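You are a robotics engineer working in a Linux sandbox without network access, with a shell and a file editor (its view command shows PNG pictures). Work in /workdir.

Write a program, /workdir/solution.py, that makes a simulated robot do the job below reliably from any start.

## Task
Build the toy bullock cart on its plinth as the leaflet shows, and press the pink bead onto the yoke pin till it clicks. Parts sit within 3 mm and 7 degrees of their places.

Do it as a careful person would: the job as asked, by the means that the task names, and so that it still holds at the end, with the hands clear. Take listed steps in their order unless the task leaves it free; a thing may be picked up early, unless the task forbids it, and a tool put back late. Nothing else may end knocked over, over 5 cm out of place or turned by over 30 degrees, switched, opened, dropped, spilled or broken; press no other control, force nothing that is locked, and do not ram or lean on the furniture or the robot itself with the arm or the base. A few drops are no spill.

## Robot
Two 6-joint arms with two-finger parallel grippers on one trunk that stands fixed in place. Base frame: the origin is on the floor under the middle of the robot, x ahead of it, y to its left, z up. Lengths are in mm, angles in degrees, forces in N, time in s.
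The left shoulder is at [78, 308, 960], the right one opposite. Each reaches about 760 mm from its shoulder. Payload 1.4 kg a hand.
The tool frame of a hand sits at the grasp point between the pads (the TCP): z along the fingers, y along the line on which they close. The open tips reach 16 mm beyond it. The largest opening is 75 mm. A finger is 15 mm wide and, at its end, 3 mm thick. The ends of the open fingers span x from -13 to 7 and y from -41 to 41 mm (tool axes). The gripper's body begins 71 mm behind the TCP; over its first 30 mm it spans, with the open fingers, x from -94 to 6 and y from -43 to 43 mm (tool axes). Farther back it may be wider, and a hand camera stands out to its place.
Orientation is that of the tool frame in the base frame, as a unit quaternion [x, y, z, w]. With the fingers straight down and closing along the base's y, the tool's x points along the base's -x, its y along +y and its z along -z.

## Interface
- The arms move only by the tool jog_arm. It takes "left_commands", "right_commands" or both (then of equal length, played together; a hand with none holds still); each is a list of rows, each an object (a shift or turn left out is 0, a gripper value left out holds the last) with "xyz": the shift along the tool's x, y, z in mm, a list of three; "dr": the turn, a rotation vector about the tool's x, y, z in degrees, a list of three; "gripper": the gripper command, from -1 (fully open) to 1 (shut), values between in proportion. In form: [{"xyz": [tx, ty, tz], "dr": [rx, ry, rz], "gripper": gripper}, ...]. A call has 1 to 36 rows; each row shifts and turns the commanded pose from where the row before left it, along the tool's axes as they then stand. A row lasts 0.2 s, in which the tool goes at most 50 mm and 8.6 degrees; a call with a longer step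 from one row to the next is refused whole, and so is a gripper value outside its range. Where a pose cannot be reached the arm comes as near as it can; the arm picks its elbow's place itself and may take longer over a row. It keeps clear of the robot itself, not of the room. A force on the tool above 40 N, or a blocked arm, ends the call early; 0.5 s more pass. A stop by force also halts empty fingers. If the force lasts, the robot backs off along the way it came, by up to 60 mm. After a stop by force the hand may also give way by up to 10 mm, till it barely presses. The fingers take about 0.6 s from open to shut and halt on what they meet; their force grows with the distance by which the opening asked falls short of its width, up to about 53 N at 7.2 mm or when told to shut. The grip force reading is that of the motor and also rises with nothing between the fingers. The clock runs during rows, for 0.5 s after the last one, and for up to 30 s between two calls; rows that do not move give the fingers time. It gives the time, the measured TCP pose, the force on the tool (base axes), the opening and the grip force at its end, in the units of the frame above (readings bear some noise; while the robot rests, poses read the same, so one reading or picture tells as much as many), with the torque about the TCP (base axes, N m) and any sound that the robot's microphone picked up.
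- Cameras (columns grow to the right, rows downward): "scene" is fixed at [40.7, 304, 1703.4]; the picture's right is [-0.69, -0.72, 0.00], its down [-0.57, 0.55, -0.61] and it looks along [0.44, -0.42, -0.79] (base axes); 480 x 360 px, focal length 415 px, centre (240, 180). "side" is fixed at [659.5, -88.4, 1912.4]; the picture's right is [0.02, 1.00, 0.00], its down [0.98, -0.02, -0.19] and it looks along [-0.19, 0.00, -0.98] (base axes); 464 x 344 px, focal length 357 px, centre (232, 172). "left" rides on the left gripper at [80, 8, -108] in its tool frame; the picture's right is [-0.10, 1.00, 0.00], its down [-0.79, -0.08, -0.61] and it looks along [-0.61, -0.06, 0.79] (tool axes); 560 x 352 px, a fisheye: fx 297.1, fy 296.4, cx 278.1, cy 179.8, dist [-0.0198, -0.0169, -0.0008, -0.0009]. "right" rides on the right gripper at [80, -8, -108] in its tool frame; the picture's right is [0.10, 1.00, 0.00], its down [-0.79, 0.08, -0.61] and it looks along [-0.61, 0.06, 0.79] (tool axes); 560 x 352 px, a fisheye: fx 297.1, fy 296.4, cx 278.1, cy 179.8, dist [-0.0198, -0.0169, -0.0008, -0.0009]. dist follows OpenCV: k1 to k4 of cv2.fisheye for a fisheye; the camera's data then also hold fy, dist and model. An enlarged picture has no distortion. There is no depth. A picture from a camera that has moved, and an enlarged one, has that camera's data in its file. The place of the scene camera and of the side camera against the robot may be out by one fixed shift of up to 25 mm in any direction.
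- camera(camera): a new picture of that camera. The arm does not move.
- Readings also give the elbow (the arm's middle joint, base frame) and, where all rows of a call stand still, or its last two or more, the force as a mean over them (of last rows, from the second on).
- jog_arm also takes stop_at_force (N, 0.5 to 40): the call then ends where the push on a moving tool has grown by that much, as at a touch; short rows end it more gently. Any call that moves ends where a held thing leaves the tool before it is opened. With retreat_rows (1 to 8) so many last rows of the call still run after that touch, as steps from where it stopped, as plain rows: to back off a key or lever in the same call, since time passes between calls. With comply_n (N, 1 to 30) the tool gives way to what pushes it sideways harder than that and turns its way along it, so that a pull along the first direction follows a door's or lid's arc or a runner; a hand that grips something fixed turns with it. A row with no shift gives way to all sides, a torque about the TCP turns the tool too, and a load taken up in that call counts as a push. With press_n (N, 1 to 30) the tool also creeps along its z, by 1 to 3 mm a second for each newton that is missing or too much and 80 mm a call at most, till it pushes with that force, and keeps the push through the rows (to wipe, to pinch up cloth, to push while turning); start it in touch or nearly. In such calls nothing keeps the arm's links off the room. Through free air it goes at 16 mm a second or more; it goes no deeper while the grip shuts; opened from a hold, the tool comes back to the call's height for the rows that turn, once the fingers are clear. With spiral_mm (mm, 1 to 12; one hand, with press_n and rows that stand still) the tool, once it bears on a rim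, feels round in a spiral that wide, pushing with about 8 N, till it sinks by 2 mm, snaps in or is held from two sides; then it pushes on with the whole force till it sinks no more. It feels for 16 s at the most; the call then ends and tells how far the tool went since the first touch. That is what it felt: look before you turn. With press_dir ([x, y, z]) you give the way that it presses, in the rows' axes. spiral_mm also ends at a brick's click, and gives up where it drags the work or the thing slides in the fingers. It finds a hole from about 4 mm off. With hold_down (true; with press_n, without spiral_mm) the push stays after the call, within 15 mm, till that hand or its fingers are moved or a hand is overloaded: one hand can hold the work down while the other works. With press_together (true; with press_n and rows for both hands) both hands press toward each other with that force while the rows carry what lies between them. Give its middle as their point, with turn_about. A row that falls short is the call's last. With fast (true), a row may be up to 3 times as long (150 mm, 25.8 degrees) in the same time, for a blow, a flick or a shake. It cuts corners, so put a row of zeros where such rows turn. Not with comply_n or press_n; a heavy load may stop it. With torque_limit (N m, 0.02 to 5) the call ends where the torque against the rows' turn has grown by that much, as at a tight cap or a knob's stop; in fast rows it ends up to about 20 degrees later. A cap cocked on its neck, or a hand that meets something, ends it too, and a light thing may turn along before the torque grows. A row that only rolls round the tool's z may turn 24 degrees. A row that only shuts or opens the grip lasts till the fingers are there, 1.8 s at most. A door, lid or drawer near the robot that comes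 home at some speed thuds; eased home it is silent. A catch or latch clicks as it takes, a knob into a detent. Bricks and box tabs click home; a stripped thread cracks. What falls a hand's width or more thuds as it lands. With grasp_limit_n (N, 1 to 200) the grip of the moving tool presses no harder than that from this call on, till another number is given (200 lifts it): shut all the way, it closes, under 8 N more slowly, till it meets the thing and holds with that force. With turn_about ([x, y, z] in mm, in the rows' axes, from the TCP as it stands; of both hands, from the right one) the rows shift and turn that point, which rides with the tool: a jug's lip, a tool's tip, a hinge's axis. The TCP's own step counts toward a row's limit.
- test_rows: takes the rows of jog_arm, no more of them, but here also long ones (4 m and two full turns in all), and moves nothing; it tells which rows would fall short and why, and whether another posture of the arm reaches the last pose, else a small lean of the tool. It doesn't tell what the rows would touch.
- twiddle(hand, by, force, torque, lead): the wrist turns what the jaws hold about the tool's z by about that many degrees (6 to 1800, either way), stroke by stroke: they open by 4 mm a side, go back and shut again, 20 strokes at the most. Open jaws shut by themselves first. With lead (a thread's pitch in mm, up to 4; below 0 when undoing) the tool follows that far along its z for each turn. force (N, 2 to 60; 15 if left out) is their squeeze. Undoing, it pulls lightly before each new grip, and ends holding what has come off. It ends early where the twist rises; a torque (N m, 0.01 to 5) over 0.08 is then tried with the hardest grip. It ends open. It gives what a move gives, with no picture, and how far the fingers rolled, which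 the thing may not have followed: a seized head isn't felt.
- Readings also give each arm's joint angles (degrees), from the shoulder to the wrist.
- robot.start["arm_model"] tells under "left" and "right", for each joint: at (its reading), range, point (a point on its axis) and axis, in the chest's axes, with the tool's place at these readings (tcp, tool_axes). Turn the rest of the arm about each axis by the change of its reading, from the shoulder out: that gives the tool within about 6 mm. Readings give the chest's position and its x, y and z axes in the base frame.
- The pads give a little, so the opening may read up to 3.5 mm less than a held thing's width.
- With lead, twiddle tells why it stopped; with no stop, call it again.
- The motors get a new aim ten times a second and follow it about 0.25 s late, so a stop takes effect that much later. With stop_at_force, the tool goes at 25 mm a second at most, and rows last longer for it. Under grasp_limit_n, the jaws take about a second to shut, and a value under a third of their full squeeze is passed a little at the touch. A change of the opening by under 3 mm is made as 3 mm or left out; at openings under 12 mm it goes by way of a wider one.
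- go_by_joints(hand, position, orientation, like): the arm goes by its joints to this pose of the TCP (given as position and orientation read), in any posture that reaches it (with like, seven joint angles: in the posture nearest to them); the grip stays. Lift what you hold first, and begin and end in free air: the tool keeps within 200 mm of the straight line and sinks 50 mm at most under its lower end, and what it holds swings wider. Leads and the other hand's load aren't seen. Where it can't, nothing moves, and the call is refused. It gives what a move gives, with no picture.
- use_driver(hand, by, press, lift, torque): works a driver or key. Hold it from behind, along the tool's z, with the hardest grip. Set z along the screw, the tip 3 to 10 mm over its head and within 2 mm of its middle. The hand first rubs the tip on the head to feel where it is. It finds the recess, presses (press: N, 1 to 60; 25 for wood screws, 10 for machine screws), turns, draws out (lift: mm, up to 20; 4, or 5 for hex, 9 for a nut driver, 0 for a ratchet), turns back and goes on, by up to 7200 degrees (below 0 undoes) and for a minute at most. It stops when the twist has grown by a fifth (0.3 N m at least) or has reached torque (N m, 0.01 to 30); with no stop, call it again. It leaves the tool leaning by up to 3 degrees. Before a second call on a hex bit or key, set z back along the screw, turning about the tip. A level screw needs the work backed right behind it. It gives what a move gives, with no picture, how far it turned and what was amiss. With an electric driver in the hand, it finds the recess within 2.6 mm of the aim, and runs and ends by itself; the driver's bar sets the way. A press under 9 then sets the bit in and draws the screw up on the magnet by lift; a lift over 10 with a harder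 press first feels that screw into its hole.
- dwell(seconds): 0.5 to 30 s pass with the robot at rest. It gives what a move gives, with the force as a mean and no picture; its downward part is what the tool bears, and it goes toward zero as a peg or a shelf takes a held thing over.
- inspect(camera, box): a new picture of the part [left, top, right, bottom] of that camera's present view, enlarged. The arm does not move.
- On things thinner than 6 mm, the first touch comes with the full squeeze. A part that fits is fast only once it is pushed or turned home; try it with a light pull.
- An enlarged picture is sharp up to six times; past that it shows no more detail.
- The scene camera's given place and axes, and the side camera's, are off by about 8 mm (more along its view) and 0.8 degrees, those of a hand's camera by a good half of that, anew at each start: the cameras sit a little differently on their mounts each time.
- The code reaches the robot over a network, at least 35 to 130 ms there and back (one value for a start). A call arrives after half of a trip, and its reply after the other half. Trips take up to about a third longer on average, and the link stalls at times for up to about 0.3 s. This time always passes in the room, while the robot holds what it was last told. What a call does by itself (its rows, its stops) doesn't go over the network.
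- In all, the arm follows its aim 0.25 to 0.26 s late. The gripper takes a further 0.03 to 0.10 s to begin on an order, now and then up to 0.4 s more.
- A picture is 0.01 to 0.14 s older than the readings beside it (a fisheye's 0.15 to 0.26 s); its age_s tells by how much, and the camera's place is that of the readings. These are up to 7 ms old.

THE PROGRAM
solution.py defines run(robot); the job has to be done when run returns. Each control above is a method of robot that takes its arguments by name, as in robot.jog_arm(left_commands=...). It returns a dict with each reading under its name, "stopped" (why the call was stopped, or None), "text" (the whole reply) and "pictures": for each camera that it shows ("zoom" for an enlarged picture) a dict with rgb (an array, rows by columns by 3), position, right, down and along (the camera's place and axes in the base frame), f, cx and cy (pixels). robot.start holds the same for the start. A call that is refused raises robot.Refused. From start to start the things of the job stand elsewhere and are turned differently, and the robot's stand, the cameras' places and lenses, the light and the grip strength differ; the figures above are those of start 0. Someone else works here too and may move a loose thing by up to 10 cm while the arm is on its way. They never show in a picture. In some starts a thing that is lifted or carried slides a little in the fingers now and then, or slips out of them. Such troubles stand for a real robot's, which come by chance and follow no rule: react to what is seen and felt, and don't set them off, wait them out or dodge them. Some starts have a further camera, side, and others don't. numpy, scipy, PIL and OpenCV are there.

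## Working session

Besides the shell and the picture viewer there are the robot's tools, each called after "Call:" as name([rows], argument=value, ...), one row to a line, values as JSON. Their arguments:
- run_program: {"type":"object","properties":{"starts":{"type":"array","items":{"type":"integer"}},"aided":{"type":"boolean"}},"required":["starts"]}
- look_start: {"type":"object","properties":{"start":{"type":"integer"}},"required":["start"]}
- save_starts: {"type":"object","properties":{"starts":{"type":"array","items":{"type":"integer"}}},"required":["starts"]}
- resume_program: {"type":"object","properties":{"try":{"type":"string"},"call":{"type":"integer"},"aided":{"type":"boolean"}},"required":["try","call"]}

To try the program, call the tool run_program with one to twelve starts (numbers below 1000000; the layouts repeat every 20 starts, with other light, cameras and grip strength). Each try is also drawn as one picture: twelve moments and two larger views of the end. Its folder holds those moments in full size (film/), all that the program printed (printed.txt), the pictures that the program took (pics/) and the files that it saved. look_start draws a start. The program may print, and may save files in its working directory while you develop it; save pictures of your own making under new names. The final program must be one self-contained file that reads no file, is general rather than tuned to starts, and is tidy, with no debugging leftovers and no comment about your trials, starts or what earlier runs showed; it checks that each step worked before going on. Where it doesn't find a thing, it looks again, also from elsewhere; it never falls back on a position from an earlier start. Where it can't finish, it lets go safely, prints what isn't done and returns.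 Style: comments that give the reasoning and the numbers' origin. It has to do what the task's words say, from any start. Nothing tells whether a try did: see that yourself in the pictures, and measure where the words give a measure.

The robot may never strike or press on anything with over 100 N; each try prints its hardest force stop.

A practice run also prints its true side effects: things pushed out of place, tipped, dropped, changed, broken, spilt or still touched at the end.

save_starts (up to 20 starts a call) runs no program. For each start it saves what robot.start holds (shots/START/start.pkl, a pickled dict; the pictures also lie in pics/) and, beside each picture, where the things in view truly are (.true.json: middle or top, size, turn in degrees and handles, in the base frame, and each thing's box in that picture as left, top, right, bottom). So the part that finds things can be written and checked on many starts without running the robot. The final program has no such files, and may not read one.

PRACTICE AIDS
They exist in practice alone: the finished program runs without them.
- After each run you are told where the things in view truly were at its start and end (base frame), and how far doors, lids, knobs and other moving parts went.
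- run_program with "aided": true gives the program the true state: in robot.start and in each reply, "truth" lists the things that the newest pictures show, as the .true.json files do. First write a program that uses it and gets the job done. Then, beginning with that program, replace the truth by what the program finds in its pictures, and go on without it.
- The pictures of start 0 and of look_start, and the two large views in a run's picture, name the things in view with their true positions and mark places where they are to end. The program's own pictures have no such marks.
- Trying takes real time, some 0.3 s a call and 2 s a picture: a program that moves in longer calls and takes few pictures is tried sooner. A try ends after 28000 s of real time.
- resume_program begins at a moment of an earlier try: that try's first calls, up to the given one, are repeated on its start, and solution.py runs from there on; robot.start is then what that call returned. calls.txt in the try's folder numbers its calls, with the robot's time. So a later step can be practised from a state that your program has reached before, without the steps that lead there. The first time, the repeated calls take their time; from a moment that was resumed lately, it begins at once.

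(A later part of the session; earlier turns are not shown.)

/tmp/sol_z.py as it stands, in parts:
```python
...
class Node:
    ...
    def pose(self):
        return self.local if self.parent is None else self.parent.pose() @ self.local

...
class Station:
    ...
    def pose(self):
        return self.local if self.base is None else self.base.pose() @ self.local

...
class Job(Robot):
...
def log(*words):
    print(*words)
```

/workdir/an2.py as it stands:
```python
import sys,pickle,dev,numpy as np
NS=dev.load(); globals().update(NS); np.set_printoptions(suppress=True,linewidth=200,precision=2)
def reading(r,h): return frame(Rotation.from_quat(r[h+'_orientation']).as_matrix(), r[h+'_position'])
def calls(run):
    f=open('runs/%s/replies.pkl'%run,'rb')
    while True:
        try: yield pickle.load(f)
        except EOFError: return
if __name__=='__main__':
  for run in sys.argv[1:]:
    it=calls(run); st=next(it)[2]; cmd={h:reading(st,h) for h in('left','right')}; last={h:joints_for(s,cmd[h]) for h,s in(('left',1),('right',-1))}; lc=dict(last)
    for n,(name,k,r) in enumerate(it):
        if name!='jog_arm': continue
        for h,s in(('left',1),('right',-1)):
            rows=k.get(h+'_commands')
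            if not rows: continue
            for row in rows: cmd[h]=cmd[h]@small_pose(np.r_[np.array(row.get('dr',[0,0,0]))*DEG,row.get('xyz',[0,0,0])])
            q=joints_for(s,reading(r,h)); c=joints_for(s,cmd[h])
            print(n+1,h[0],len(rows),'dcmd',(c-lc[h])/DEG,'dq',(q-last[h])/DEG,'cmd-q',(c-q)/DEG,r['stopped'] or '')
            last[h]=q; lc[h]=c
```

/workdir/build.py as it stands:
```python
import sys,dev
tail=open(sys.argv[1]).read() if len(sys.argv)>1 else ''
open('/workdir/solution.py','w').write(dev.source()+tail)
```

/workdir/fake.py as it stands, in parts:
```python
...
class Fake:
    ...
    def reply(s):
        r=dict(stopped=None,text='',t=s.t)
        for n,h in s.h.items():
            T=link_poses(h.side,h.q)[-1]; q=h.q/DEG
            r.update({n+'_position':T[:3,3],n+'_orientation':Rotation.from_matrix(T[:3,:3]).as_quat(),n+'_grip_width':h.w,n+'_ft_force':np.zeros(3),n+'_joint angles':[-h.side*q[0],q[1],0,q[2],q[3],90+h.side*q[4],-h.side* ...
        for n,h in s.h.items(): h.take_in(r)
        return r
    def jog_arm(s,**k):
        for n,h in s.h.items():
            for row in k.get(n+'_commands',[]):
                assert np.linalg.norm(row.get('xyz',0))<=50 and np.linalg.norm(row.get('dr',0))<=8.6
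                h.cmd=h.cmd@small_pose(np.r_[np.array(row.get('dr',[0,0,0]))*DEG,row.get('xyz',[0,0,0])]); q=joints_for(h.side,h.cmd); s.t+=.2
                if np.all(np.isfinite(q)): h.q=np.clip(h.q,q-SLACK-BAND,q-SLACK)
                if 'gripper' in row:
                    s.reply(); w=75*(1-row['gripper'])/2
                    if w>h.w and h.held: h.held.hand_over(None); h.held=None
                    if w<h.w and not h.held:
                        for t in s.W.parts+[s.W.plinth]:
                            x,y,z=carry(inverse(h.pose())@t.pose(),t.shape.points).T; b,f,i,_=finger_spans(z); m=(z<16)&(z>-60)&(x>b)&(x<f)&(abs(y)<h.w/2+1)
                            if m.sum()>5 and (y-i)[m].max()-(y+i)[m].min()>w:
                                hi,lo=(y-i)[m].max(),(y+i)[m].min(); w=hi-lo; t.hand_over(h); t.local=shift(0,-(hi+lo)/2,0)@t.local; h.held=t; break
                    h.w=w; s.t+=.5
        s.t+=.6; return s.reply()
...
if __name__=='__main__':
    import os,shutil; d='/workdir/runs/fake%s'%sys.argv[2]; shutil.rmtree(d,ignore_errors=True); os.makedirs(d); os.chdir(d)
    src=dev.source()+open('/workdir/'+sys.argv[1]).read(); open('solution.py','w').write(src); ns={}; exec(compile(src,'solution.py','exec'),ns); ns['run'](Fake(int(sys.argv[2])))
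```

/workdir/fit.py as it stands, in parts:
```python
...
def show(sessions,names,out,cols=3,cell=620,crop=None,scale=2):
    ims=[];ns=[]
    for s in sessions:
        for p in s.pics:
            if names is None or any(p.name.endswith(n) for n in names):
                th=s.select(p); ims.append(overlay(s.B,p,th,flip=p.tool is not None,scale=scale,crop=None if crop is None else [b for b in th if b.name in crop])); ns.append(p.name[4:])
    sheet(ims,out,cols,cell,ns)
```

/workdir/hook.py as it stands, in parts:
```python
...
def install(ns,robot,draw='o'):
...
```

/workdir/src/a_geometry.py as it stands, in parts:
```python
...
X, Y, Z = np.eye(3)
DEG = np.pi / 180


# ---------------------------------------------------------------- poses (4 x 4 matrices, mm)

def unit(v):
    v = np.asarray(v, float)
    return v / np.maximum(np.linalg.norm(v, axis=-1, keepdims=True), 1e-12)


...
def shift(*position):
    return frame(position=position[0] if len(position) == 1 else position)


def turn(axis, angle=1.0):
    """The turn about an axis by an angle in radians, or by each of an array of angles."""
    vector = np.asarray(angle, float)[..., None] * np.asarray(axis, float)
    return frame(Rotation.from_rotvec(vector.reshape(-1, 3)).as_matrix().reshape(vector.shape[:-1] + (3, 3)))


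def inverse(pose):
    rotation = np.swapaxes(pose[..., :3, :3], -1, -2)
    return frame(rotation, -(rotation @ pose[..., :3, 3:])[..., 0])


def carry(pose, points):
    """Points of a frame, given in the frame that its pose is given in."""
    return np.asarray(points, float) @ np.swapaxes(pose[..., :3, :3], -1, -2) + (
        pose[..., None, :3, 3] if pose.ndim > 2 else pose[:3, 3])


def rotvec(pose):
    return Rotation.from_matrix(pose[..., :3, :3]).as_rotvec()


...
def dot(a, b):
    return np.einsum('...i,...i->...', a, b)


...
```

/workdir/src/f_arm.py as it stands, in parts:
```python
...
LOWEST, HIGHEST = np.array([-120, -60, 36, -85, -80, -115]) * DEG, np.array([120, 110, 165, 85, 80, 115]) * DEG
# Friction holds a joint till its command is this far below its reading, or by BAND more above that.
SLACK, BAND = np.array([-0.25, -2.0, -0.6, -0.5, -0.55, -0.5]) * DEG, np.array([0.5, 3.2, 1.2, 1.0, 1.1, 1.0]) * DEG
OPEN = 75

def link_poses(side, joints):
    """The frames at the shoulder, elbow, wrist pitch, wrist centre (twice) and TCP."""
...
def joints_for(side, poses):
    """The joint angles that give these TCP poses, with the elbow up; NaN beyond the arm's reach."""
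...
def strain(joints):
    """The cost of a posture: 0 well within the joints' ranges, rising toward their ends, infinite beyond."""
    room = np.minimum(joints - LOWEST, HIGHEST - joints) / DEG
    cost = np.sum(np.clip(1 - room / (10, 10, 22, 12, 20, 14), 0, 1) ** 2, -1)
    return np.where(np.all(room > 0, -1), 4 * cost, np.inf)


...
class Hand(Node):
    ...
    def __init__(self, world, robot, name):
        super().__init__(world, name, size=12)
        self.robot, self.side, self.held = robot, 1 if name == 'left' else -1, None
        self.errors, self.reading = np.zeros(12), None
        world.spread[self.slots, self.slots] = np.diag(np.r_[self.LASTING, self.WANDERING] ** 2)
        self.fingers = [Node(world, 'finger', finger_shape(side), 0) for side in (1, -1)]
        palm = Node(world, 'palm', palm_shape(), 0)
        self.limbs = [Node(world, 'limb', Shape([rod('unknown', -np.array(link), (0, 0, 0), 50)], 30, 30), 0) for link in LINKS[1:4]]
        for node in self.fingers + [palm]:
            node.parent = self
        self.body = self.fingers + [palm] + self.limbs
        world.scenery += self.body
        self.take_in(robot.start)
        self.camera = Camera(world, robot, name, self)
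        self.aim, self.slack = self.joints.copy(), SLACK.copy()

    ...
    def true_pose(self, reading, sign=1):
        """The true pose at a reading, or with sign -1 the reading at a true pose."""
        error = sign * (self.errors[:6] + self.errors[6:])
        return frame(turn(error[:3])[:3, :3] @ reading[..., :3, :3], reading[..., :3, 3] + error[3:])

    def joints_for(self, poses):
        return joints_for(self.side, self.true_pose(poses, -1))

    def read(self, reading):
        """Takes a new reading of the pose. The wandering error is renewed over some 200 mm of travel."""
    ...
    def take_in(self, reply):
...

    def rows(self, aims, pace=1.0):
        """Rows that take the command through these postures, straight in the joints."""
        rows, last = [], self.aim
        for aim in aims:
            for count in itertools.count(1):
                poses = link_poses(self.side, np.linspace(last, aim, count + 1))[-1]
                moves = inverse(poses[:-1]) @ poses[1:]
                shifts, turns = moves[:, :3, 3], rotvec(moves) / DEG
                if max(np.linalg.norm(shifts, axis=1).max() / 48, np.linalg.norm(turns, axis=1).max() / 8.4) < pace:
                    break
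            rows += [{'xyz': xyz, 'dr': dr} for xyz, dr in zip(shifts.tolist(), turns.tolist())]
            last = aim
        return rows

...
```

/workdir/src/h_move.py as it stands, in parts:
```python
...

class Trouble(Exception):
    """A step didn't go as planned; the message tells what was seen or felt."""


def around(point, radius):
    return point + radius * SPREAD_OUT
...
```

View /workdir/v/out.png

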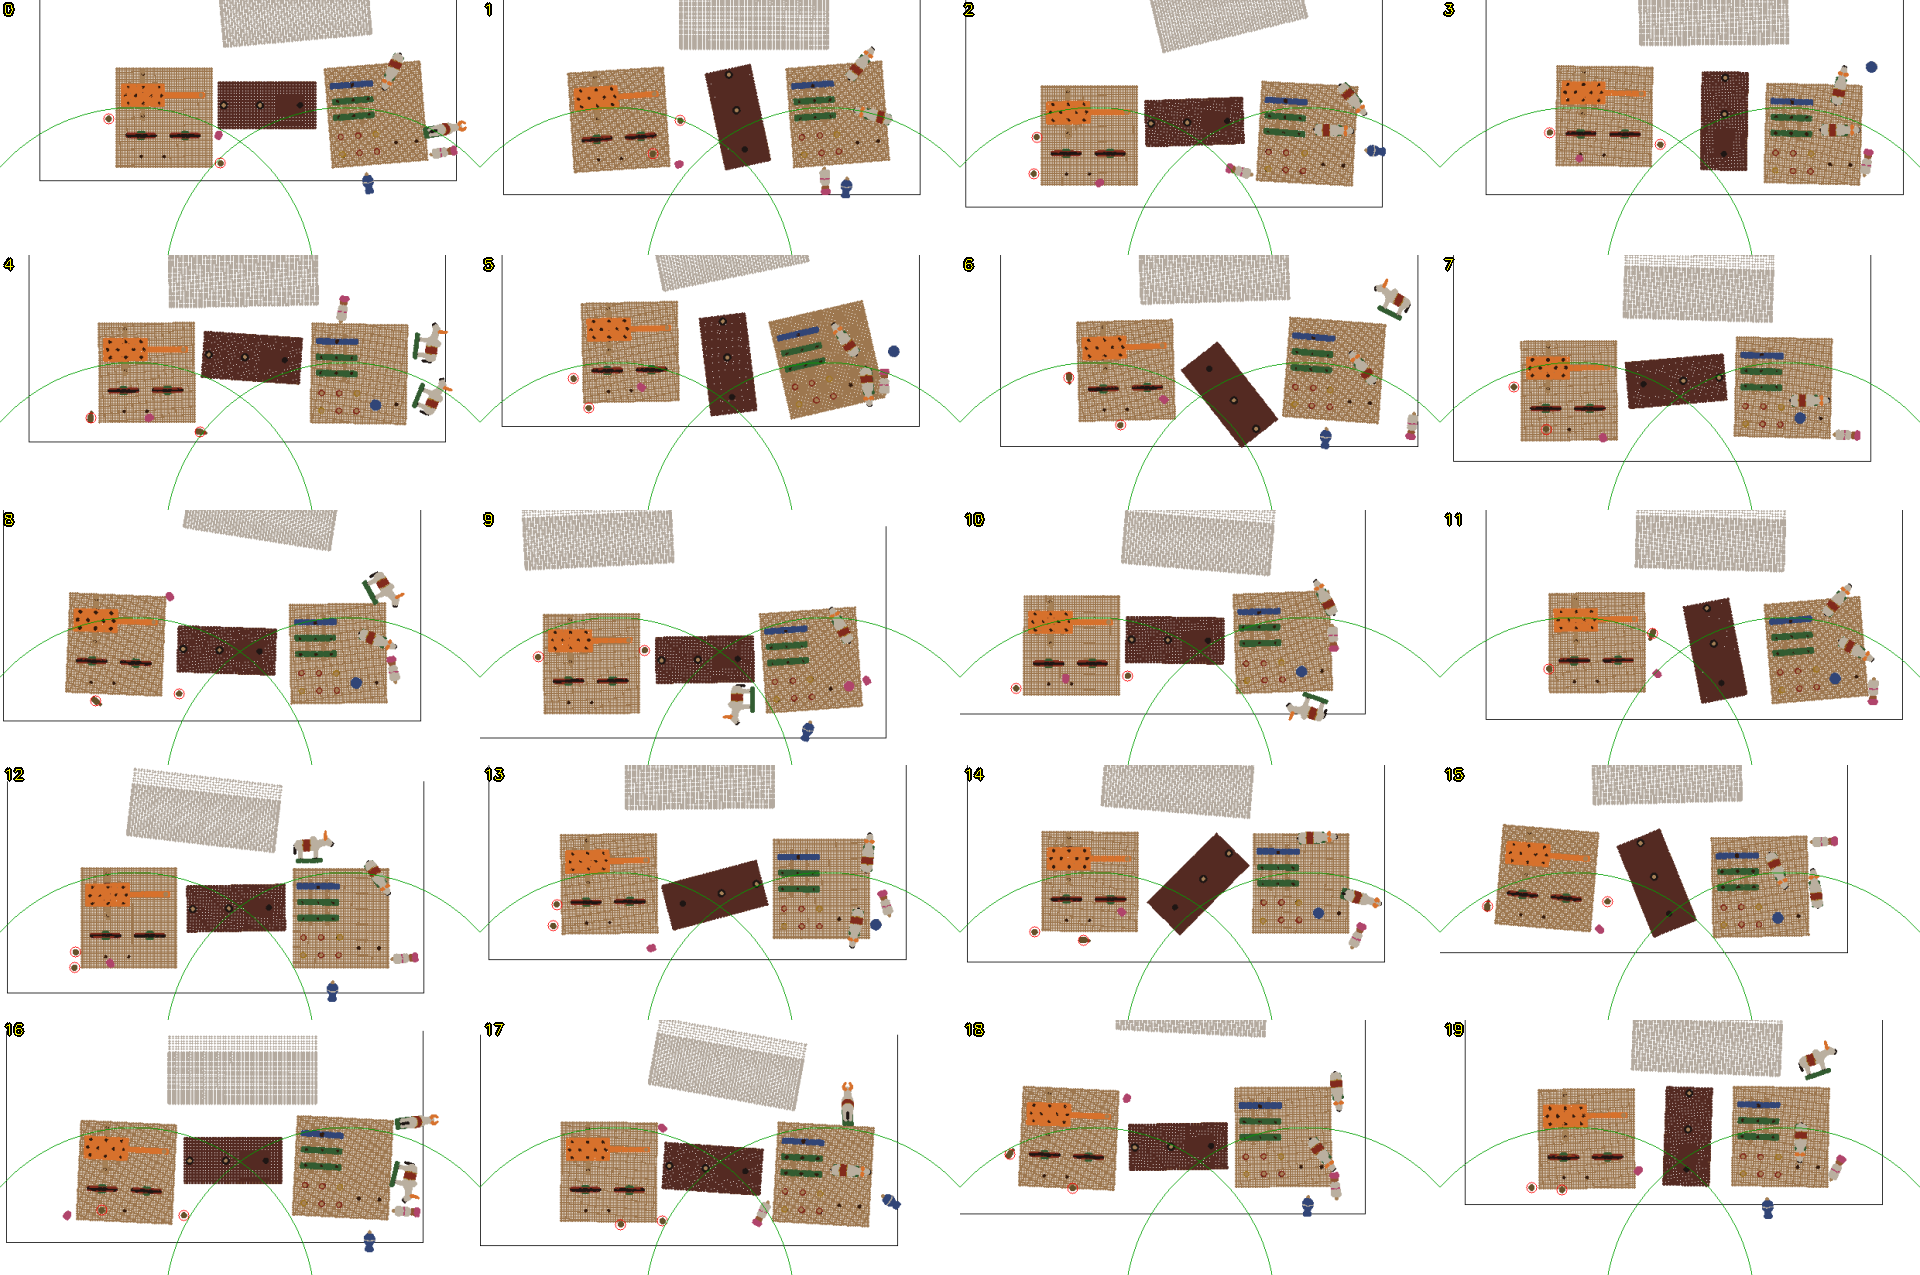

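```bash
cd /workdir
python3 - <<'E'
import re
p='src/f_arm.py'; s=open(p).read()
s=s.replace('''# Friction holds a joint till its command is this far below its reading, or by BAND more above that.
SLACK, BAND = np.array([-0.25, -2.0, -0.6, -0.5, -0.55, -0.5]) * DEG, np.array([0.5, 3.2, 1.2, 1.0, 1.1, 1.0]) * DEG
''','''# Friction holds a joint till its command leads by about BAND; where it then stops scatters by about JITTER.
BAND, JITTER = np.array([0.25, 1.4, 0.7, 0.55, 0.62, 0.5]) * DEG, np.array([0.12, 0.16, 0.22, 0.18, 0.15, 0.13]) * DEG
''')
s=s.replace("self.aim, self.slack = self.joints.copy(), SLACK.copy()","self.aim, self.band = self.joints.copy(), BAND.copy()\n        self.vague = np.eye(2) * np.c_[0.3 * BAND, 0.2 * BAND][:, None] ** 2        # covariance of each joint's aim and band")
a=s.index('    def rows(self'); 
s=s[:a]+'''    def rows(self, aims, pace):
        """Rows that take the command through these postures, straight in the joints, and ease off at the end."""
        joints = [self.aim]
        for aim in aims:
            for count in itertools.count(1):
                poses = link_poses(self.side, np.linspace(joints[-1], aim, count + 1))[-1]
                moves = inverse(poses[:-1]) @ poses[1:]
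                size = max(np.linalg.norm(moves[:, :3, 3], axis=1).max() / 48, np.linalg.norm(rotvec(moves), axis=1).max() / (8.4 * DEG))
                if size < pace:
                    break
            joints += list(np.linspace(joints[-1], aim, count + 1)[1:])
        if size > 0.25:
            joints[-1:] = [joints[-2] + share * (joints[-1] - joints[-2]) for share in (0.6, 0.87, 1)]
        poses = link_poses(self.side, np.array(joints))[-1]
        moves = inverse(poses[:-1]) @ poses[1:]
        return [{'xyz': xyz, 'dr': dr} for xyz, dr in zip(moves[:, :3, 3].tolist(), (rotvec(moves) / DEG).tolist())]

    def send(self, rows, **options):
        """Plays rows; tells why they were stopped, if they were."""
        for first in range(0, len(rows), 36):
            self.reply = self.robot.jog_arm(**{self.name + '_commands': rows[first:first + 36]}, **options)
            self.take_in(self.reply)
            if self.reply['stopped'] or 'press_n' in options:       # the robot has set the command by itself
                self.aim = self.joints.copy()
                self.vague[:, 0, 0] += BAND ** 2
                return self.reply['stopped']

    def follow(self, path, pace=1.0, opening=None, free=True):
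        """Goes through these postures. Each joint's command leads by what friction takes in its direction, and by
        nothing where it is to stand; at a slow pace that lead is taken up first, so that the joints start together."""
        aims, start, last = [self.aim], self.joints, self.joints
        for joints in path:
            change = joints - last
            ways = np.sign(change) * (abs(change) > 0.04 * DEG)
            if pace < 1 and np.any(abs(last + 0.85 * ways * self.band - aims[-1]) > 0.6 * self.band):
                aims.append(last + 0.85 * ways * self.band)
            aims.append(joints + ways * self.band)
            last = joints
        far = np.sum(abs(np.diff([start, *path], axis=0))) / (30 * DEG)
        rows = self.rows(aims[1:], pace) + [{} for _ in range(self.SETTLE if far > 0.5 else 1)]
        if opening is not None:
            rows[0]['gripper'] = 1 - 2 * opening / OPEN
        self.aim = aims[-1]
        stopped = self.send(rows)
        if free and not stopped:
            self.learn_friction(ways, self.joints - start, far)
        return stopped

    def learn_friction(self, ways, moved, far):
        """A Kalman step for each joint that was to move or did move: where its command truly lies, and its band."""
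        self.vague += np.eye(2) * np.c_[BAND * 0.3, BAND * 0.1][:, None] ** 2 * min(0.03 + far, 1)
        stuck = abs(moved) < 0.06 * DEG
        ways = np.where((ways == 0) & ~stuck & (far < 0.5), np.sign(moved), ways)
        rates = np.c_[abs(ways), ways]
        miss = self.aim - self.joints - ways * (self.band - stuck * JITTER)
        reach = dot(self.vague, rates[:, None])
        gains = reach / (dot(reach, rates) + (JITTER * (1 + min(far, 1))) ** 2)[:, None]
        self.aim = self.aim - gains[:, 0] * miss
        self.band = np.clip(self.band + gains[:, 1] * miss, 0.5 * BAND, 2 * BAND)
        self.vague -= gains[:, :, None] * reach[:, None]

    def line(self, start, end):
        """Postures along the straight line between two true poses."""
        count = int(np.linalg.norm(end[:3, 3] - start[:3, 3]) / 30) + 1
        shares = np.arange(1, count + 1) / count
        path = self.joints_for(shift(np.outer(shares, end[:3, 3] - start[:3, 3])) @ start @ turn(rotvec(inverse(start) @ end), shares))
        # Planning keeps a margin that may be used up here.
        if not np.all((path > LOWEST - np.array([3, 3, 10, 3, 6, 3]) * DEG) & (path < HIGHEST + 3 * DEG)):
            raise Trouble(f'the {self.name} arm does not reach')
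        return list(path)

    def slide(self, *poses, pace=0.6, **options):
        """Goes to true poses in straight lines."""
        stopped = self.follow(sum(map(self.line, (self.pose(), *poses), poses), []), pace, **options)
        if stopped:
            raise Trouble(f'the {self.name} hand was stopped: {stopped}')

    def rates(self, points):
        """How points that ride on the tool move as each joint turns (joints, points, 3)."""
        places = carry(self.true_pose(link_poses(self.side, self.joints + 1e-4 * np.eye(7, 6))[-1]), points)
        return (places[:6] - places[6]) / 1e-4

    def leader(self, points, way):
        """The joint that moves these points most nearly along that line, and by how much for each radian."""
        rates = self.rates(points).mean(1)
        joint = np.argmax(abs(unit(rates[:5]) @ way))
        return joint, rates[joint] @ way

    def fewest_turns(self, points, miss, tolerance, way=None):
        """The change of joints that makes up for the miss of these points best, counting the scatter and the tilt that
        each joint brings. If a way is given, the joint that leads along it is free, and only the miss across it counts."""
        rates, free = self.rates(points), [] if way is None else [self.leader(points, way)[0]]
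        if way is not None:
            rates, miss = (v - ((v - v.mean(-2, keepdims=True)) @ way)[..., None] * way for v in (rates, miss))
        # J1 has play that its reading doesn't show.
        scatter = (JITTER * (2.5, 1, 1, 1, 1, 1)) ** 2 * dot(rates, rates).mean(1) + 0.01
        best = (np.inf, None)
        for count in range(4):
            for joints in itertools.combinations([joint for joint in range(6) if joint not in free], count):
                joints, change = list(joints), np.zeros(6)
                change[joints + free] = np.linalg.lstsq(rates[joints + free].reshape(-1, miss.size).T, miss.ravel(), 1e-6)[0]
                left = np.linalg.norm(miss - np.tensordot(change, rates, 1), axis=1).max()
                if count == 0 and left < tolerance:
                    return change, True
                tilt = np.linalg.norm([change[0], change[1:4].sum(), change[4], 0.4 * change[5]]) / DEG
                cost = (left / tolerance) ** 2 + 0.12 * (scatter[joints].sum() + tilt ** 2) / tolerance ** 2
                if count and cost < best[0]:
                    best = cost, change
        return best[1], False

    def trim(self, points, targets, tolerance, way=None, gap=0):
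        """Brings points that ride on the tool to their targets, step by step and with as few joints as will do,
        while friction holds the others. With a way (outward), they stop about that gap short of the targets, where
        one joint alone can take them on: its path is then free of scatter."""
        for _ in range(9):
            change, done = self.fewest_turns(points, targets - carry(self.pose(), points), tolerance, way)
            if way is not None:
                joint, rate = self.leader(points, way)
                change[joint] += gap / rate
                change[joint] *= abs(change[joint] * rate) > 0.45 * gap
                done = done and change[joint] == 0
            log('      trim', (targets - carry(self.pose(), points)).round(1).tolist(), (change / DEG).round(2), done)
            if done:
                return True
            # Stopping a little short is cheap; going too far means crossing the whole band.
            change = np.sign(change) * np.maximum(abs(change) - 0.6 * JITTER, np.minimum(abs(change), 0.05 * DEG))
            if self.follow([self.joints + change], 0.9):
                break
        return False

    def grip(self, opening):
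        self.send([{'gripper': 1 - 2 * opening / OPEN}, {}])
'''
open(p,'w').write(s)
p='src/h_move.py'; s=open(p).read()
t='''class Trouble(Exception):
    """A step didn't go as planned; the message tells what was seen or felt."""


'''
s=s.replace(t,''); open(p,'w').write(s)
p='src/a_geometry.py'; s=open(p).read()
s=s.replace("DEG = np.pi / 180\n\n\n","DEG = np.pi / 180\n\n\n"+t); open(p,'w').write(s)
E
sed -i 's/h.q=np.clip(h.q,q-SLACK-BAND,q-SLACK)/h.q=np.clip(h.q,q-BAND*1.1+h.n,q+BAND*1.1+h.n)/; s/        for n,h in s.h.items():\n            for row/XX/' fake.py
python3 - <<'E'
p='/workdir/fake.py'; s=open(p).read()
s=s.replace("            for row in k.get(n+'_commands',[]):","            h.n=JITTER*np.random.normal(size=6)*s.render\n            for row in k.get(n+'_commands',[]):")
open(p,'w').write(s)
E
cat > x2.py <<'E'


def run(robot):
    import sys,os; sys.path.insert(0,'/workdir'); import hook
    robot=hook.Rec(robot); hook.install(globals(),robot)
    job=Job(robot); w=job.world; s=int(os.getcwd().split('start')[-1]); rng=np.random.default_rng(s)
    hand=job.hands[s%2]; out=[]
    for k in range(12):
        p=np.array([rng.uniform(330,480),rng.uniform(-80,80),rng.uniform(900,930)]); az=np.arctan2(p[1]-300*hand.side,p[0]-60)
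        T=shift(p)@turn(Z,az)@turn(Y,(180-rng.uniform(10,45))*DEG)@turn(Z,rng.uniform(-1,1))
        q=hand.joints_for(shift(30*Z)@T)
        if not np.isfinite(strain(q)): continue
        hand.follow([q]); e0=hand.pose()[:3,3]-T[:3,3]-30*Z
        hand.slide(shift(12*Z)@T); e1=hand.pose()[:3,3]-T[:3,3]-12*Z
        pts=carry(inverse(T),p+np.array([[0,0,-40.]] if k%2 else [[44,0,-4],[-44,0,-4]])); tg=carry(T,pts)+rng.normal(size=3)*1.5
        n=robot.n; ok=hand.trim(pts,tg,0.4,Z,4); n=robot.n-n
        j,r=hand.leader(pts,Z); d=(carry(hand.pose(),pts)-tg).mean(0)[2]
        hand.follow([hand.joints-np.eye(6)[j]*d/r],0.1)
        m=carry(hand.pose(),pts)-tg; rr=hand.rates(pts)[j]; m2=m-rr*m.mean(0)[2]/r
        log('RES',e0.round(1),e1.round(1),ok,n,j,'depth %.1f'%m.mean(0)[2],'miss',np.linalg.norm(m2[:,:2],axis=1).round(2),'tilt',(rotvec(hand.pose()@inverse(T))/DEG).round(1),'band',(hand.band/DEG).round(2))
E
python3 fake.py x2.py 1 | grep -v trim; python3 build.py x2.py
```

```text
Traceback (most recent call last):
  File "/workdir/fake.py", line 57, in <module>
    src=dev.source()+open('/workdir/'+sys.argv[1]).read(); open('solution.py','w').write(src); ns={}; exec(compile(src,'solution.py','exec'),ns); ns['run'](Fake(int(sys.argv[2])))
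                                                                                                                                                  ~~~~~~~~~^^^^^^^^^^^^^^^^^^^^^^^^
  File "solution.py", line 1923, in run
    job=Job(robot); w=job.world; s=int(os.getcwd().split('start')[-1]); rng=np.random.default_rng(s)
                                   ~~~^^^^^^^^^^^^^^^^^^^^^^^^^^^^^^^^
ValueError: invalid literal for int() with base 10: '/workdir/runs/fake1'
```

```bash
cd /workdir; sed -i "s#d='/workdir/runs/fake%s'#d='/workdir/runs/fake_start%s'#" fake.py; rm -rf runs/fake[0-9]*; python3 fake.py x2.py 1 | grep -v trim; python3 build.py x2.py
```

```text
[5 10/0] RES [-0.9 -0.6  0. ] [0.5 1.1 2. ] True 2 1 depth -1.3 miss [0.28 0.36] tilt [-1.2  0.7 -0.2] band [0.25 1.45 0.74 0.54 0.65 0.59]
[12 20/0] RES [-0.4 -0.5 -0.3] [ 0.8 -0.2  1.7] True 4 1 depth 2.1 miss [0.34] tilt [-0.6  1.  -0.5] band [0.25 1.49 0.75 0.55 0.75 0.53]
[16 27/0] RES [ 2.4 -0.2 -1.7] [-1.   0.9  0.8] True 1 1 depth 0.3 miss [0.13 0.09] tilt [-0.4  0.9 -0. ] band [0.25 1.48 0.71 0.55 0.75 0.54]
[23 37/0] RES [-0.9 -0.5 -1.4] [-1.  -1.5 -2.4] True 4 1 depth 0.9 miss [0.12 0.05] tilt [-0.3  0.1  0.1] band [0.26 1.48 0.7  0.68 0.71 0.52]
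[29 46/0] RES [-1.  -2.  -5.3] [-0.5  0.4  1.6] True 3 1 depth 0.1 miss [0.94] tilt [-0.8  1.2  0.5] band [0.23 1.45 0.71 0.6  0.71 0.53]
[37 57/0] RES [ 0.6 -1.7  2.3] [-0.8  0.2 -1.5] True 5 1 depth 2.1 miss [0.29 0.3 ] tilt [-0.8  0.5  0. ] band [0.24 1.48 0.74 0.61 0.73 0.53]
[42 64/0] RES [-0.4 -0.6 -1.3] [-0.6 -0.3 -2.9] True 2 1 depth 0.4 miss [0.3] tilt [-1.4  0.4  1.2] band [0.25 1.44 0.75 0.61 0.77 0.45]
[48 74/0] RES [ 1.3 -1.6 -2. ] [-1.1 -0.5 -1.6] True 3 1 depth 0.8 miss [0.2  0.37] tilt [-0.5  1.1 -0.1] band [0.28 1.55 0.74 0.59 0.66 0.43]
[58 88/1] RES [ 0.5 -3.8  0.2] [-1.2  3.3 -0.9] True 7 1 depth -1.0 miss [0.27] tilt [-1.4  0.3  0.4] band [0.22 1.54 0.79 0.57 0.68 0.58]
[70 103/1] RES [-0.5 -1.   1.4] [-0.9 -1.2 -2.3] False 9 1 depth 1.7 miss [0.45 0.4 ] tilt [-1.4  0.5  0.1] band [0.22 1.56 0.78 0.65 0.67 0.61]
[78 115/1] RES [1.4 0.2 0.4] [-0.8 -1.1 -3. ] True 5 1 depth 2.0 miss [0.05] tilt [-0.3  0.4 -0. ] band [0.23 1.6  0.79 0.5  0.7  0.62]
```

Call:
run_program(starts=[1,2])

```text
start 1: the program ran to its end; ended at 142 s after 106 calls; force stops 0; side effects: none; picture: runs/019_start1/film.png
truly, at the start (base frame, mm): cart plinth middle [547.0, -51.0, 777.0], turned -168.0 degrees; brass linchpin middle [442.0, 191.0, 761.0], turned -15.0 degrees; cart side rail middle [550.0, -269.0, 768.0], turned -85.0 degrees; cart wheel middle [492.0, 226.0, 785.0], turned -86.0 degrees; cart wheel middle [484.0, 350.0, 785.0], turned -86.0 degrees; brass linchpin middle [537.0, 113.0, 755.0], turned -44.0 degrees; cart side rail middle [594.0, -266.0, 768.0], turned -85.0 degrees; red cart stake middle [446.0, -286.0, 777.0], turned 95.0 degrees; wooden bullock middle [702.0, -401.0, 798.0], turned -39.0 degrees; yellow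 cart stake middle [442.0, -236.0, 777.0], turned 95.0 degrees; red cart stake middle [450.0, -336.0, 777.0], turned 95.0 degrees; red cart stake middle [491.0, -232.0, 777.0], turned 95.0 degrees; cart bed middle [603.0, 295.0, 782.0], turned -86.0 degrees; yellow cart stake middle [500.0, -332.0, 777.0], turned 95.0 degrees; red cart stake middle [495.0, -282.0, 777.0], turned 95.0 degrees; toy milk churn middle [349.0, -358.0, 752.0], turned 55.0 degrees
truly, at the end (base frame, mm): cart plinth middle [547.0, -51.0, 777.0], turned -168.0 degrees; brass linchpin middle [448.0, 192.0, 760.0], turned -12.0 degrees; cart side rail middle [550.0, -269.0, 768.0], turned -85.0 degrees; cart wheel middle [492.0, 226.0, 785.0], turned -86.0 degrees; cart wheel middle [484.0, 351.0, 785.0], turned -86.0 degrees; brass linchpin middle [537.0, 113.0, 755.0], turned -44.0 degrees; cart side rail middle [594.0, -266.0, 768.0], turned -85.0 degrees; red cart stake middle [446.0, -286.0, 777.0], turned 95.0 degrees; wooden bullock middle [702.0, -401.0, 798.0], turned -39.0 degrees; yellow cart stake middle [442.0, -236.0, 777.0], turned 95.0 degrees; red cart stake middle [450.0, -336.0, 777.0], turned 95.0 degrees; red cart stake middle [491.0, -232.0, 777.0], turned 95.0 degrees; cart bed middle [603.0, 296.0, 782.0], turned -86.0 degrees; yellow cart stake middle [500.0, -332.0, 777.0], turned 95.0 degrees; red cart stake middle [495.0, -282.0, 777.0], turned 95.0 degrees; toy milk churn middle [349.0, -358.0, 752.0], turned 55.0 degrees
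0.2 1.2] False 9 1 depth -1.6 miss [0.8  0.83] tilt [-1.4  1.9 -0.1] band [0.12 0.83 0.35 0.68 0.31 0.25]
[80 109/144]       trim [[0.8, -2.7, -14.2]] [ 0.    1.37  0.   -0.37 -0.7  -0.26] False
[81 110/146]       trim [[0.7, -2.3, -4.4]] [ 0.    0.    0.    0.    0.   -1.91] False
[82 111/147]       trim [[-0.1, -1.4, -4.7]] [ 0.    0.    0.    0.    0.   -0.92] False
[83 112/148]       trim [[-0.9, -0.3, -4.8]] [0. 0. 0. 0. 0. 0.] True
[84 114/149] RES [-3.8  0.8 -6.3] [0.1 3.1 3.5] True 3 1 depth -0.7 miss [0.16] tilt [-1.9  0.4  1.5] band [0.12 0.81 0.35 0.5  0.31 0.33]
[86 118/153]       trim [[-2.4, -0.9, -14.9], [-2.4, -1.3, -14.8]] [0.   1.09 0.   0.49 0.3  0.  ] False
[87 119/154]       trim [[-2.0, -0.2, -10.8], [-2.0, -0.5, -11.4]] [0.   0.71 0.   0.31 0.38 0.  ] False
[88 120/155]       trim [[-0.9, 0.1, -1.0], [-0.9, -0.1, -2.9]] [ 0.   -0.26  0.    0.14  0.2   0.  ] False
[89 121/156]       trim [[0.4, 0.9, -1.1], [0.3, 0.7, -3.3]] [ 0.   -0.    0.   -0.23  0.15 -0.14] False
[90 122/158]       trim [[0.2, 0.5, -0.8], [0.1, 0.7, -2.9]] [ 0.   -0.22  0.   -0.18  0.07  0.18] False
[91 123/159]       trim [[-0.0, 0.2, -1.6], [-0.1, 0.4, -3.5]] [ 0.   -0.    0.   -0.11  0.    0.26] False
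[92 124/160]       trim [[-0.6, 0.0, -1.4], [-0.6, -0.0, -3.1]] [ 0.   -0.21  0.    0.07  0.13  0.  ] False
[93 125/161]       trim [[-0.5, -0.0, -1.9], [-0.5, 0.0, -3.7]] [ 0. -0.  0.  0.  0.  0.] True
[94 127/163] RES [ 2.  -2.5 -1.4] [ 2.7 -1.4  1. ] True 7 1 depth 0.4 miss [0.72 0.72] tilt [-1.   1.4  0. ] band [0.15 1.16 0.35 0.56 0.31 0.3 ]
[96 131/166]       trim [[-0.2, 0.7, -13.1]] [ 0.    1.29  0.   -0.67  0.    0.56] False
[97 132/168]       trim [[0.4, 0.2, -4.0]] [ 0.    0.    0.   -0.26  0.   -0.22] False
[98 133/169]       trim [[-0.6, -1.5, -5.0]] [ 0.    0.    0.    0.14  0.   -0.37] False
[99 134/170]       trim [[-0.4, -1.6, -5.0]] [ 0.    0.    0.    0.13  0.   -0.65] False
[100 135/171]       trim [[-0.3, -1.7, -5.0]] [ 0.    0.    0.    0.14  0.   -0.8 ] False
[101 136/171]       trim [[-1.1, -1.2, -5.1]] [0.   0.   0.   0.12 0.   0.18] False
[102 137/173]       trim [[-0.3, 0.7, -4.2]] [ 0.    0.    0.   -0.31  0.    0.68] False
[103 138/174]       trim [[-0.3, 0.0, -4.4]] [ 0.    0.    0.   -0.18  0.    0.26] False
[104 140/175]       trim [[-1.4, -2.2, -5.0]] [ 0.    0.    0.    0.34  0.   -0.16] False
[106 142/178] RES [ 0.3  2.5 -2.9] [0.8 0.4 1.5] False 9 1 depth 2.2 miss [1.1] tilt [-0.4  0.1  0.8] band [0.12 0.74 0.35 0.62 0.34 0.47]

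start 2: the program ran to its end; ended at 133 s after 97 calls; force stops 0; side effects: none; picture: runs/019_start2/film.png
truly, at the start (base frame, mm): cart plinth middle [533.0, 16.0, 777.0], turned -88.0 degrees; brass linchpin middle [386.0, 473.0, 755.0], turned -66.0 degrees; cart side rail middle [502.0, -240.0, 768.0], turned -93.0 degrees; cart wheel middle [445.0, 256.0, 785.0], turned -90.0 degrees; cart wheel middle [445.0, 381.0, 785.0], turned -90.0 degrees; brass linchpin middle [490.0, 464.0, 755.0], turned -10.0 degrees; cart side rail middle [547.0, -242.0, 768.0], turned -93.0 degrees; red cart stake middle [396.0, -242.0, 777.0], turned 87.0 degrees; wooden bullock middle [595.0, -436.0, 798.0], turned -140.0 degrees; yellow cart stake middle [399.0, -192.0, 777.0], turned 87.0 degrees; red cart stake middle [394.0, -292.0, 777.0], turned 87.0 degrees; red cart stake middle [449.0, -195.0, 777.0], turned 87.0 degrees; cart bed middle [560.0, 318.0, 782.0], turned -90.0 degrees; yellow cart stake middle [444.0, -295.0, 777.0], turned 87.0 degrees; red cart stake middle [446.0, -245.0, 777.0], turned 87.0 degrees; toy milk churn middle [449.0, -499.0, 753.0], turned -2.0 degrees
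truly, at the end (base frame, mm): cart plinth middle [533.0, 16.0, 777.0], turned -88.0 degrees; brass linchpin middle [386.0, 473.0, 755.0], turned -66.0 degrees; cart side rail middle [502.0, -240.0, 768.0], turned -93.0 degrees; cart wheel middle [445.0, 256.0, 785.0], turned -90.0 degrees; cart wheel middle [445.0, 381.0, 785.0], turned -90.0 degrees; brass linchpin middle [490.0, 464.0, 755.0], turned -10.0 degrees; cart side rail middle [547.0, -242.0, 768.0], turned -93.0 degrees; red cart stake middle [396.0, -242.0, 777.0], turned 87.0 degrees; wooden bullock middle [595.0, -436.0, 798.0], turned -140.0 degrees; yellow cart stake middle [399.0, -192.0, 777.0], turned 87.0 degrees; red cart stake middle [394.0, -292.0, 777.0], turned 87.0 degrees; red cart stake middle [449.0, -195.0, 777.0], turned 87.0 degrees; cart bed middle [560.0, 318.0, 782.0], turned -90.0 degrees; yellow cart stake middle [444.0, -295.0, 777.0], turned 87.0 degrees; red cart stake middle [446.0, -245.0, 777.0], turned 87.0 degrees; toy milk churn middle [449.0, -499.0, 753.0], turned -2.0 degrees
-0.7  0.4 -2.9] [ 0.5 -0.7  2.8] True 7 1 depth 4.4 miss [0.55] tilt [ 0.8  0.2 -1.4] band [0.12 0.76 0.35 0.38 0.31 0.65]
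[73 102/94]       trim [[0.3, -1.0, -4.9], [0.3, -0.6, -5.7]] [ 0.    0.    0.   -0.29 -0.17  0.2 ] False
[74 103/95]       trim [[-0.4, -1.2, -4.5], [-0.4, -1.2, -5.3]] [ 0.    0.    0.   -0.23 -0.34 -0.16] False
[75 104/96]       trim [[-0.0, -0.6, -4.3], [-0.0, -0.6, -5.1]] [ 0.    0.    0.   -0.2  -0.12 -0.07] False
[76 105/97]       trim [[-1.6, 1.8, -5.7], [-1.6, 1.8, -5.9]] [0.   0.   0.   0.47 0.   0.11] False
[77 106/98]       trim [[-1.7, 1.3, -4.9], [-1.7, 1.4, -5.1]] [ 0.    0.    0.    0.43 -0.07  0.  ] False
[78 107/99]       trim [[-1.7, 1.3, -4.9], [-1.7, 1.3, -5.1]] [ 0.    0.    0.    0.42 -0.09  0.  ] False
[79 108/100]       trim [[-0.5, -0.4, -4.8], [-0.5, -0.3, -5.7]] [ 0.    0.    0.   -0.08 -0.2   0.  ] False
[80 109/101]       trim [[-0.3, -0.1, -5.0], [-0.3, -0.0, -5.9]] [ 0.    0.    0.   -0.07 -0.08  0.  ] False
[81 110/102]       trim [[-0.2, 0.5, -5.0], [-0.2, 0.4, -6.0]] [0. 0. 0. 0. 0. 0.] True
[82 112/104] RES [ 1.9  1.3 -0.6] [-0.1  3.  -6.7] True 8 1 depth 4.7 miss [0.51 0.5 ] tilt [0.4 0.6 0. ] band [0.12 0.77 0.35 0.45 0.31 0.46]
[84 116/108]       trim [[2.5, 2.1, -15.7]] [ 0.    1.76  0.   -0.99  0.    2.76] False
[85 118/110]       trim [[0.8, 0.1, -3.8]] [ 0.    0.    0.   -0.36  0.    0.42] False
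[86 119/111]       trim [[0.4, 0.3, -4.3]] [ 0.    0.    0.   -0.26  0.    0.38] False
[87 120/112]       trim [[-0.6, 1.1, -4.6]] [0.   0.   0.   0.   0.   0.53] False
[88 121/112]       trim [[-0.3, 1.5, -4.5]] [0.  0.  0.  0.  0.  0.9] False
[89 122/114]       trim [[-0.6, 0.8, -4.5]] [0. 0. 0. 0. 0. 0.] True
[90 123/115] RES [-1.8 -1.4 -4.3] [ 0.  -1.5  4.3] True 5 1 depth 1.1 miss [0.43] tilt [ 2.2 -0.8 -3. ] band [0.12 0.71 0.35 0.36 0.31 0.57]
[92 127/119]       trim [[-1.0, -0.2, -12.2], [-1.0, -0.4, -12.0]] [ 0.    1.26  0.   -0.06 -0.24 -0.13] False
[93 128/120]       trim [[-0.3, 0.2, -5.2], [-0.3, -0.1, -6.6]] [0.   0.29 0.   0.   0.   0.  ] False
[94 129/121]       trim [[-0.2, -0.2, -3.9], [-0.2, -0.3, -5.4]] [ 0.    0.    0.   -0.09 -0.08 -0.09] False
[95 130/122]       trim [[-0.2, 0.1, -4.2], [-0.2, -0.2, -5.6]] [ 0.    0.    0.   -0.06  0.   -0.2 ] False
[96 132/123]       trim [[-0.4, 0.4, -4.1], [-0.4, 0.1, -5.5]] [0. 0. 0. 0. 0. 0.] True
[97 133/125] RES [-0.3 -0.8 -1.1] [ 0.8 -1.   0.4] True 4 1 depth 1.5 miss [0.28 0.29] tilt [ 0.5  1.3 -0.2] band [0.12 0.73 0.35 0.44 0.33 0.55]
```

```bash
cd /workdir; python3 an2.py 019_start1 | sed -n '1,42p'
```

```text
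1 r 21 dcmd [ 86.82  20.12  -8.38 -55.3   -1.86  17.44] dq [ 86.7   18.64  -7.48 -54.33  -1.43  17.29] cmd-q [ 0.12  1.48 -0.9  -0.97 -0.43  0.15] 
2 r 5 dcmd [-0.52  1.18  3.98 -3.88  1.29 -1.09] dq [-0.27  1.59  2.22 -3.79  0.23 -0.63] cmd-q [-0.13  1.08  0.86 -1.06  0.63 -0.31] 
3 r 3 dcmd [ 0.15  0.6  -0.84 -0.1  -0.58  0.94] dq [ 0.02  0.54 -0.19 -0.29  0.02  0.3 ] cmd-q [-0.    1.14  0.2  -0.87  0.03  0.32] 
4 r 3 dcmd [ 0.02 -1.35  0.18  1.29  0.02 -0.88] dq [ 0.07 -0.09  0.07 -0.04 -0.09 -0.24] cmd-q [-0.05 -0.13  0.32  0.46  0.14 -0.32] 
5 r 3 dcmd [-0.02  1.46 -0.13  0.13 -0.26  0.31] dq [-0.08  0.28 -0.02  0.08  0.17 -0.11] cmd-q [ 0.01  1.06  0.21  0.51 -0.3   0.11] 
6 r 4 dcmd [-0.01  0.51 -0.02 -0.67  0.58  0.  ] dq [ 0.09  0.42 -0.    0.01 -0.24  0.15] cmd-q [-0.09  1.14  0.19 -0.17  0.51 -0.04] 
7 r 8 dcmd [-14.57 -13.52   0.58  25.79   0.7    2.68] dq [-14.11 -10.78   0.36  24.82   0.54   2.4 ] cmd-q [-0.56 -1.59  0.41  0.81  0.67  0.25] 
8 r 3 dcmd [-0.05 -0.39  3.29 -5.3  -0.77  0.09] dq [-0.08 -0.39  2.64 -3.18 -0.27  0.11] cmd-q [-0.53 -1.59  1.06 -1.31  0.17  0.22] 
9 r 3 dcmd [ 0.34  2.81 -0.79  0.2   0.24 -1.74] dq [ 0.08  0.19 -0.14 -0.5  -0.01 -0.77] cmd-q [-0.27  1.03  0.42 -0.61  0.42 -0.74] 
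10 r 3 dcmd [ 0.01  0.68  0.11  1.59 -0.02 -0.76] dq [-0.09  0.61  0.25 -0.11  0.11 -0.84] cmd-q [-0.17  1.11  0.28  1.08  0.29 -0.66] 
11 r 3 dcmd [-0.04 -1.22  0.06 -0.03 -0.09  0.77] dq [-0.05  0.11 -0.14  0.25  0.05 -0.03] cmd-q [-0.16 -0.22  0.48  0.8   0.15  0.14] 
12 r 2 dcmd [-0.05 -0.38 -0.01  0.12  0.05  0.25] dq [ 0.02  0.03 -0.04  0.51 -0.04 -0.04] cmd-q [-0.23 -0.63  0.51  0.41  0.25  0.43] 
13 r 3 dcmd [ 0.02  0.03 -0.04 -1.39 -0.04  0.18] dq [-0.08  0.01 -0.04  0.01  0.01  0.02] cmd-q [-0.13 -0.62  0.51 -0.99  0.19  0.59] 
14 r 2 dcmd [-0.04  0.01 -0.04 -0.12  0.01  0.65] dq [-0.02 -0.01  0.02 -0.02 -0.    0.5 ] cmd-q [-0.14 -0.6   0.45 -1.09  0.21  0.74] 
15 r 3 dcmd [-0.02 -0.01  0.02 -0.12 -0.    0.24] dq [-0.03 -0.09  0.17 -0.7   0.08  0.3 ] cmd-q [-0.13 -0.52  0.3  -0.51  0.12  0.68] 
16 r 3 dcmd [-0.03  0.52  0.02  1.35 -0.07 -0.  ] dq [ 0.05  0.09 -0.09  0.15 -0.13  0.07] cmd-q [-0.21 -0.09  0.42  0.69  0.18  0.61] 
17 r 2 dcmd [ 0.05 -0.27  0.02  0.09  0.03  0.11] dq [-0.   -0.03  0.04 -0.01  0.   -0.  ] cmd-q [-0.16 -0.32  0.4   0.79  0.2   0.72] 
18 r 4 dcmd [ 0.    1.35  0.05 -0.86  0.   -0.59] dq [ 0.03  0.04 -0.02  0.07  0.04 -0.12] cmd-q [-0.19  0.98  0.46 -0.14  0.17  0.24] 
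19 r 9 dcmd [ 6.6   3.64 -9.27 14.34  2.64 44.73] dq [ 6.14  3.5  -7.98 13.58  2.08 44.68] cmd-q [ 0.27  1.12 -0.83  0.62  0.73  0.29] 
20 r 5 dcmd [ 0.08  0.87  3.79 -5.42  0.05 -0.87] dq [ 0.02  1.06  2.44 -4.15  0.16 -0.19] cmd-q [ 0.34  0.93  0.52 -0.65  0.62 -0.39] 
21 r 3 dcmd [-0.31  0.88 -0.35 -0.36  1.14  0.49] dq [-0.07  0.58  0.09 -0.58  0.88  0.19] cmd-q [ 0.1   1.23  0.08 -0.43  0.87 -0.09] 
22 r 3 dcmd [ 0.    0.14 -0.08  1.24  0.32 -0.58] dq [ 0.06  0.16 -0.11  0.15  0.16 -0.27] cmd-q [ 0.05  1.21  0.11  0.66  1.03 -0.4 ] 
23 r 3 dcmd [ 0.05 -0.88  0.04  0.11 -0.02  0.27] dq [ 0.02 -0.04  0.02  0.29  0.    0.15] cmd-q [ 0.07  0.38  0.13  0.48  1.01 -0.27] 
24 r 3 dcmd [ 0.02 -0.04  0.02 -1.26  0.04 -0.28] dq [ 0.   -0.03  0.04 -0.09  0.12 -0.11] cmd-q [ 0.09  0.37  0.11 -0.69  0.93 -0.44] 
25 r 3 dcmd [ 0.01  0.98  0.04 -0.06  0.06  0.22] dq [-0.05  0.24 -0.13 -0.2   0.38 -0.1 ] cmd-q [ 0.16  1.1   0.29 -0.55  0.61 -0.12] 
26 r 3 dcmd [-0.06 -0.8  -0.    1.29 -0.55 -0.04] dq [-0.06 -0.02 -0.01  0.36 -0.05 -0.06] cmd-q [ 0.16  0.32  0.29  0.37  0.12 -0.11] 
27 r 3 dcmd [-0.06 -0.02 -0.01 -1.11  0.32  0.25] dq [-0.14 -0.04  0.11 -0.13  0.1   0.11] cmd-q [ 0.24  0.34  0.18 -0.61  0.34  0.04] 
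28 r 3 dcmd [-0.06 -0.04 -0.01 -0.11  0.52 -0.21] dq [ 0.07  0.   -0.03  0.03 -0.   -0.05] cmd-q [ 0.11  0.3   0.19 -0.74  0.86 -0.12] 
29 r 2 dcmd [ 0.02 -0.   -0.03 -0.03 -0.03 -0.05] dq [ 0.11  0.02 -0.02 -0.01 -0.01 -0.02] cmd-q [ 0.02  0.28  0.18 -0.76  0.85 -0.14] 
30 r 5 dcmd [ 0.07  1.58 -0.02  0.64 -0.42 -0.03] dq [-0.17  0.66  0.04 -0.02  0.06 -0.04] cmd-q [ 0.26  1.2   0.12 -0.1   0.37 -0.13] 
31 r 7 dcmd [ -7.82  11.11 -19.26  -6.61  -1.53   3.85] dq [ -7.21  11.46 -18.96  -5.33  -0.55   3.09] cmd-q [-0.35  0.86 -0.18 -1.38 -0.61  0.62] 
32 r 5 dcmd [-0.05  0.27  3.98 -3.94 -0.24  0.15] dq [-0.05  0.02  2.7  -4.18 -0.37  0.21] cmd-q [-0.36  1.11  1.09 -1.14 -0.48  0.56] 
33 r 5 dcmd [ 0.38  1.36 -0.74 -0.35 -1.36 -0.77] dq [ 0.01  1.08 -0.17 -0.84 -1.05 -0.06] cmd-q [ 0.02  1.38  0.52 -0.66 -0.79 -0.16] 
34 r 3 dcmd [ 0.01  0.21  0.05  1.37 -0.23 -0.11] dq [ 0.1   0.32  0.01  0.05 -0.65  0.04] cmd-q [-0.08  1.27  0.57  0.67 -0.37 -0.3 ] 
35 r 3 dcmd [ 0.01 -0.81 -0.    0.19 -0.21 -0.14] dq [-0.07 -0.17  0.31 -0.17 -0.11 -0.1 ] cmd-q [ 0.01  0.63  0.26  1.03 -0.47 -0.34] 
36 r 3 dcmd [-0.02  0.32  0.09 -0.17  1.    0.36] dq [ 0.02  0.03 -0.01  0.01  0.14  0.06] cmd-q [-0.03  0.91  0.36  0.85  0.39 -0.04] 
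37 r 3 dcmd [ 0.02  0.03 -0.01  0.07 -0.94 -0.38] dq [ 0.01  0.03  0.06  0.03 -0.23  0.07] cmd-q [-0.02  0.92  0.29  0.89 -0.32 -0.49] 
38 r 3 dcmd [ 0.01  0.03  0.06 -0.77  0.83 -0.12] dq [ 0.03 -0.03  0.02  0.05  0.2  -0.15] cmd-q [-0.04  0.98  0.33  0.07  0.31 -0.46] 
39 r 3 dcmd [ 0.03 -0.03  0.02  0.05 -0.83  0.32] dq [-0.05  0.07 -0.04 -0.03  0.03 -0.04] cmd-q [ 0.04  0.88  0.39  0.15 -0.55 -0.09] 
40 r 3 dcmd [-0.05  0.81 -0.02 -0.04  0.47 -0.04] dq [ 0.03  0.04  0.63  0.04 -0.05  0.15] cmd-q [-0.04  1.65 -0.26  0.07 -0.03 -0.28] 
41 r 6 dcmd [  2.42 -17.51  19.17  -4.75   2.64   8.21] dq [  1.74 -14.34  18.28  -3.88   2.05   7.18] cmd-q [ 0.64 -1.52  0.62 -0.81  0.56  0.75] 
42 r 3 dcmd [ 0.11 -0.11  2.93 -3.9   0.05  0.24] dq [ 0.24 -0.04  2.77 -3.39  0.13  0.29] cmd-q [ 0.51 -1.58  0.79 -1.31  0.47  0.7 ] 
```

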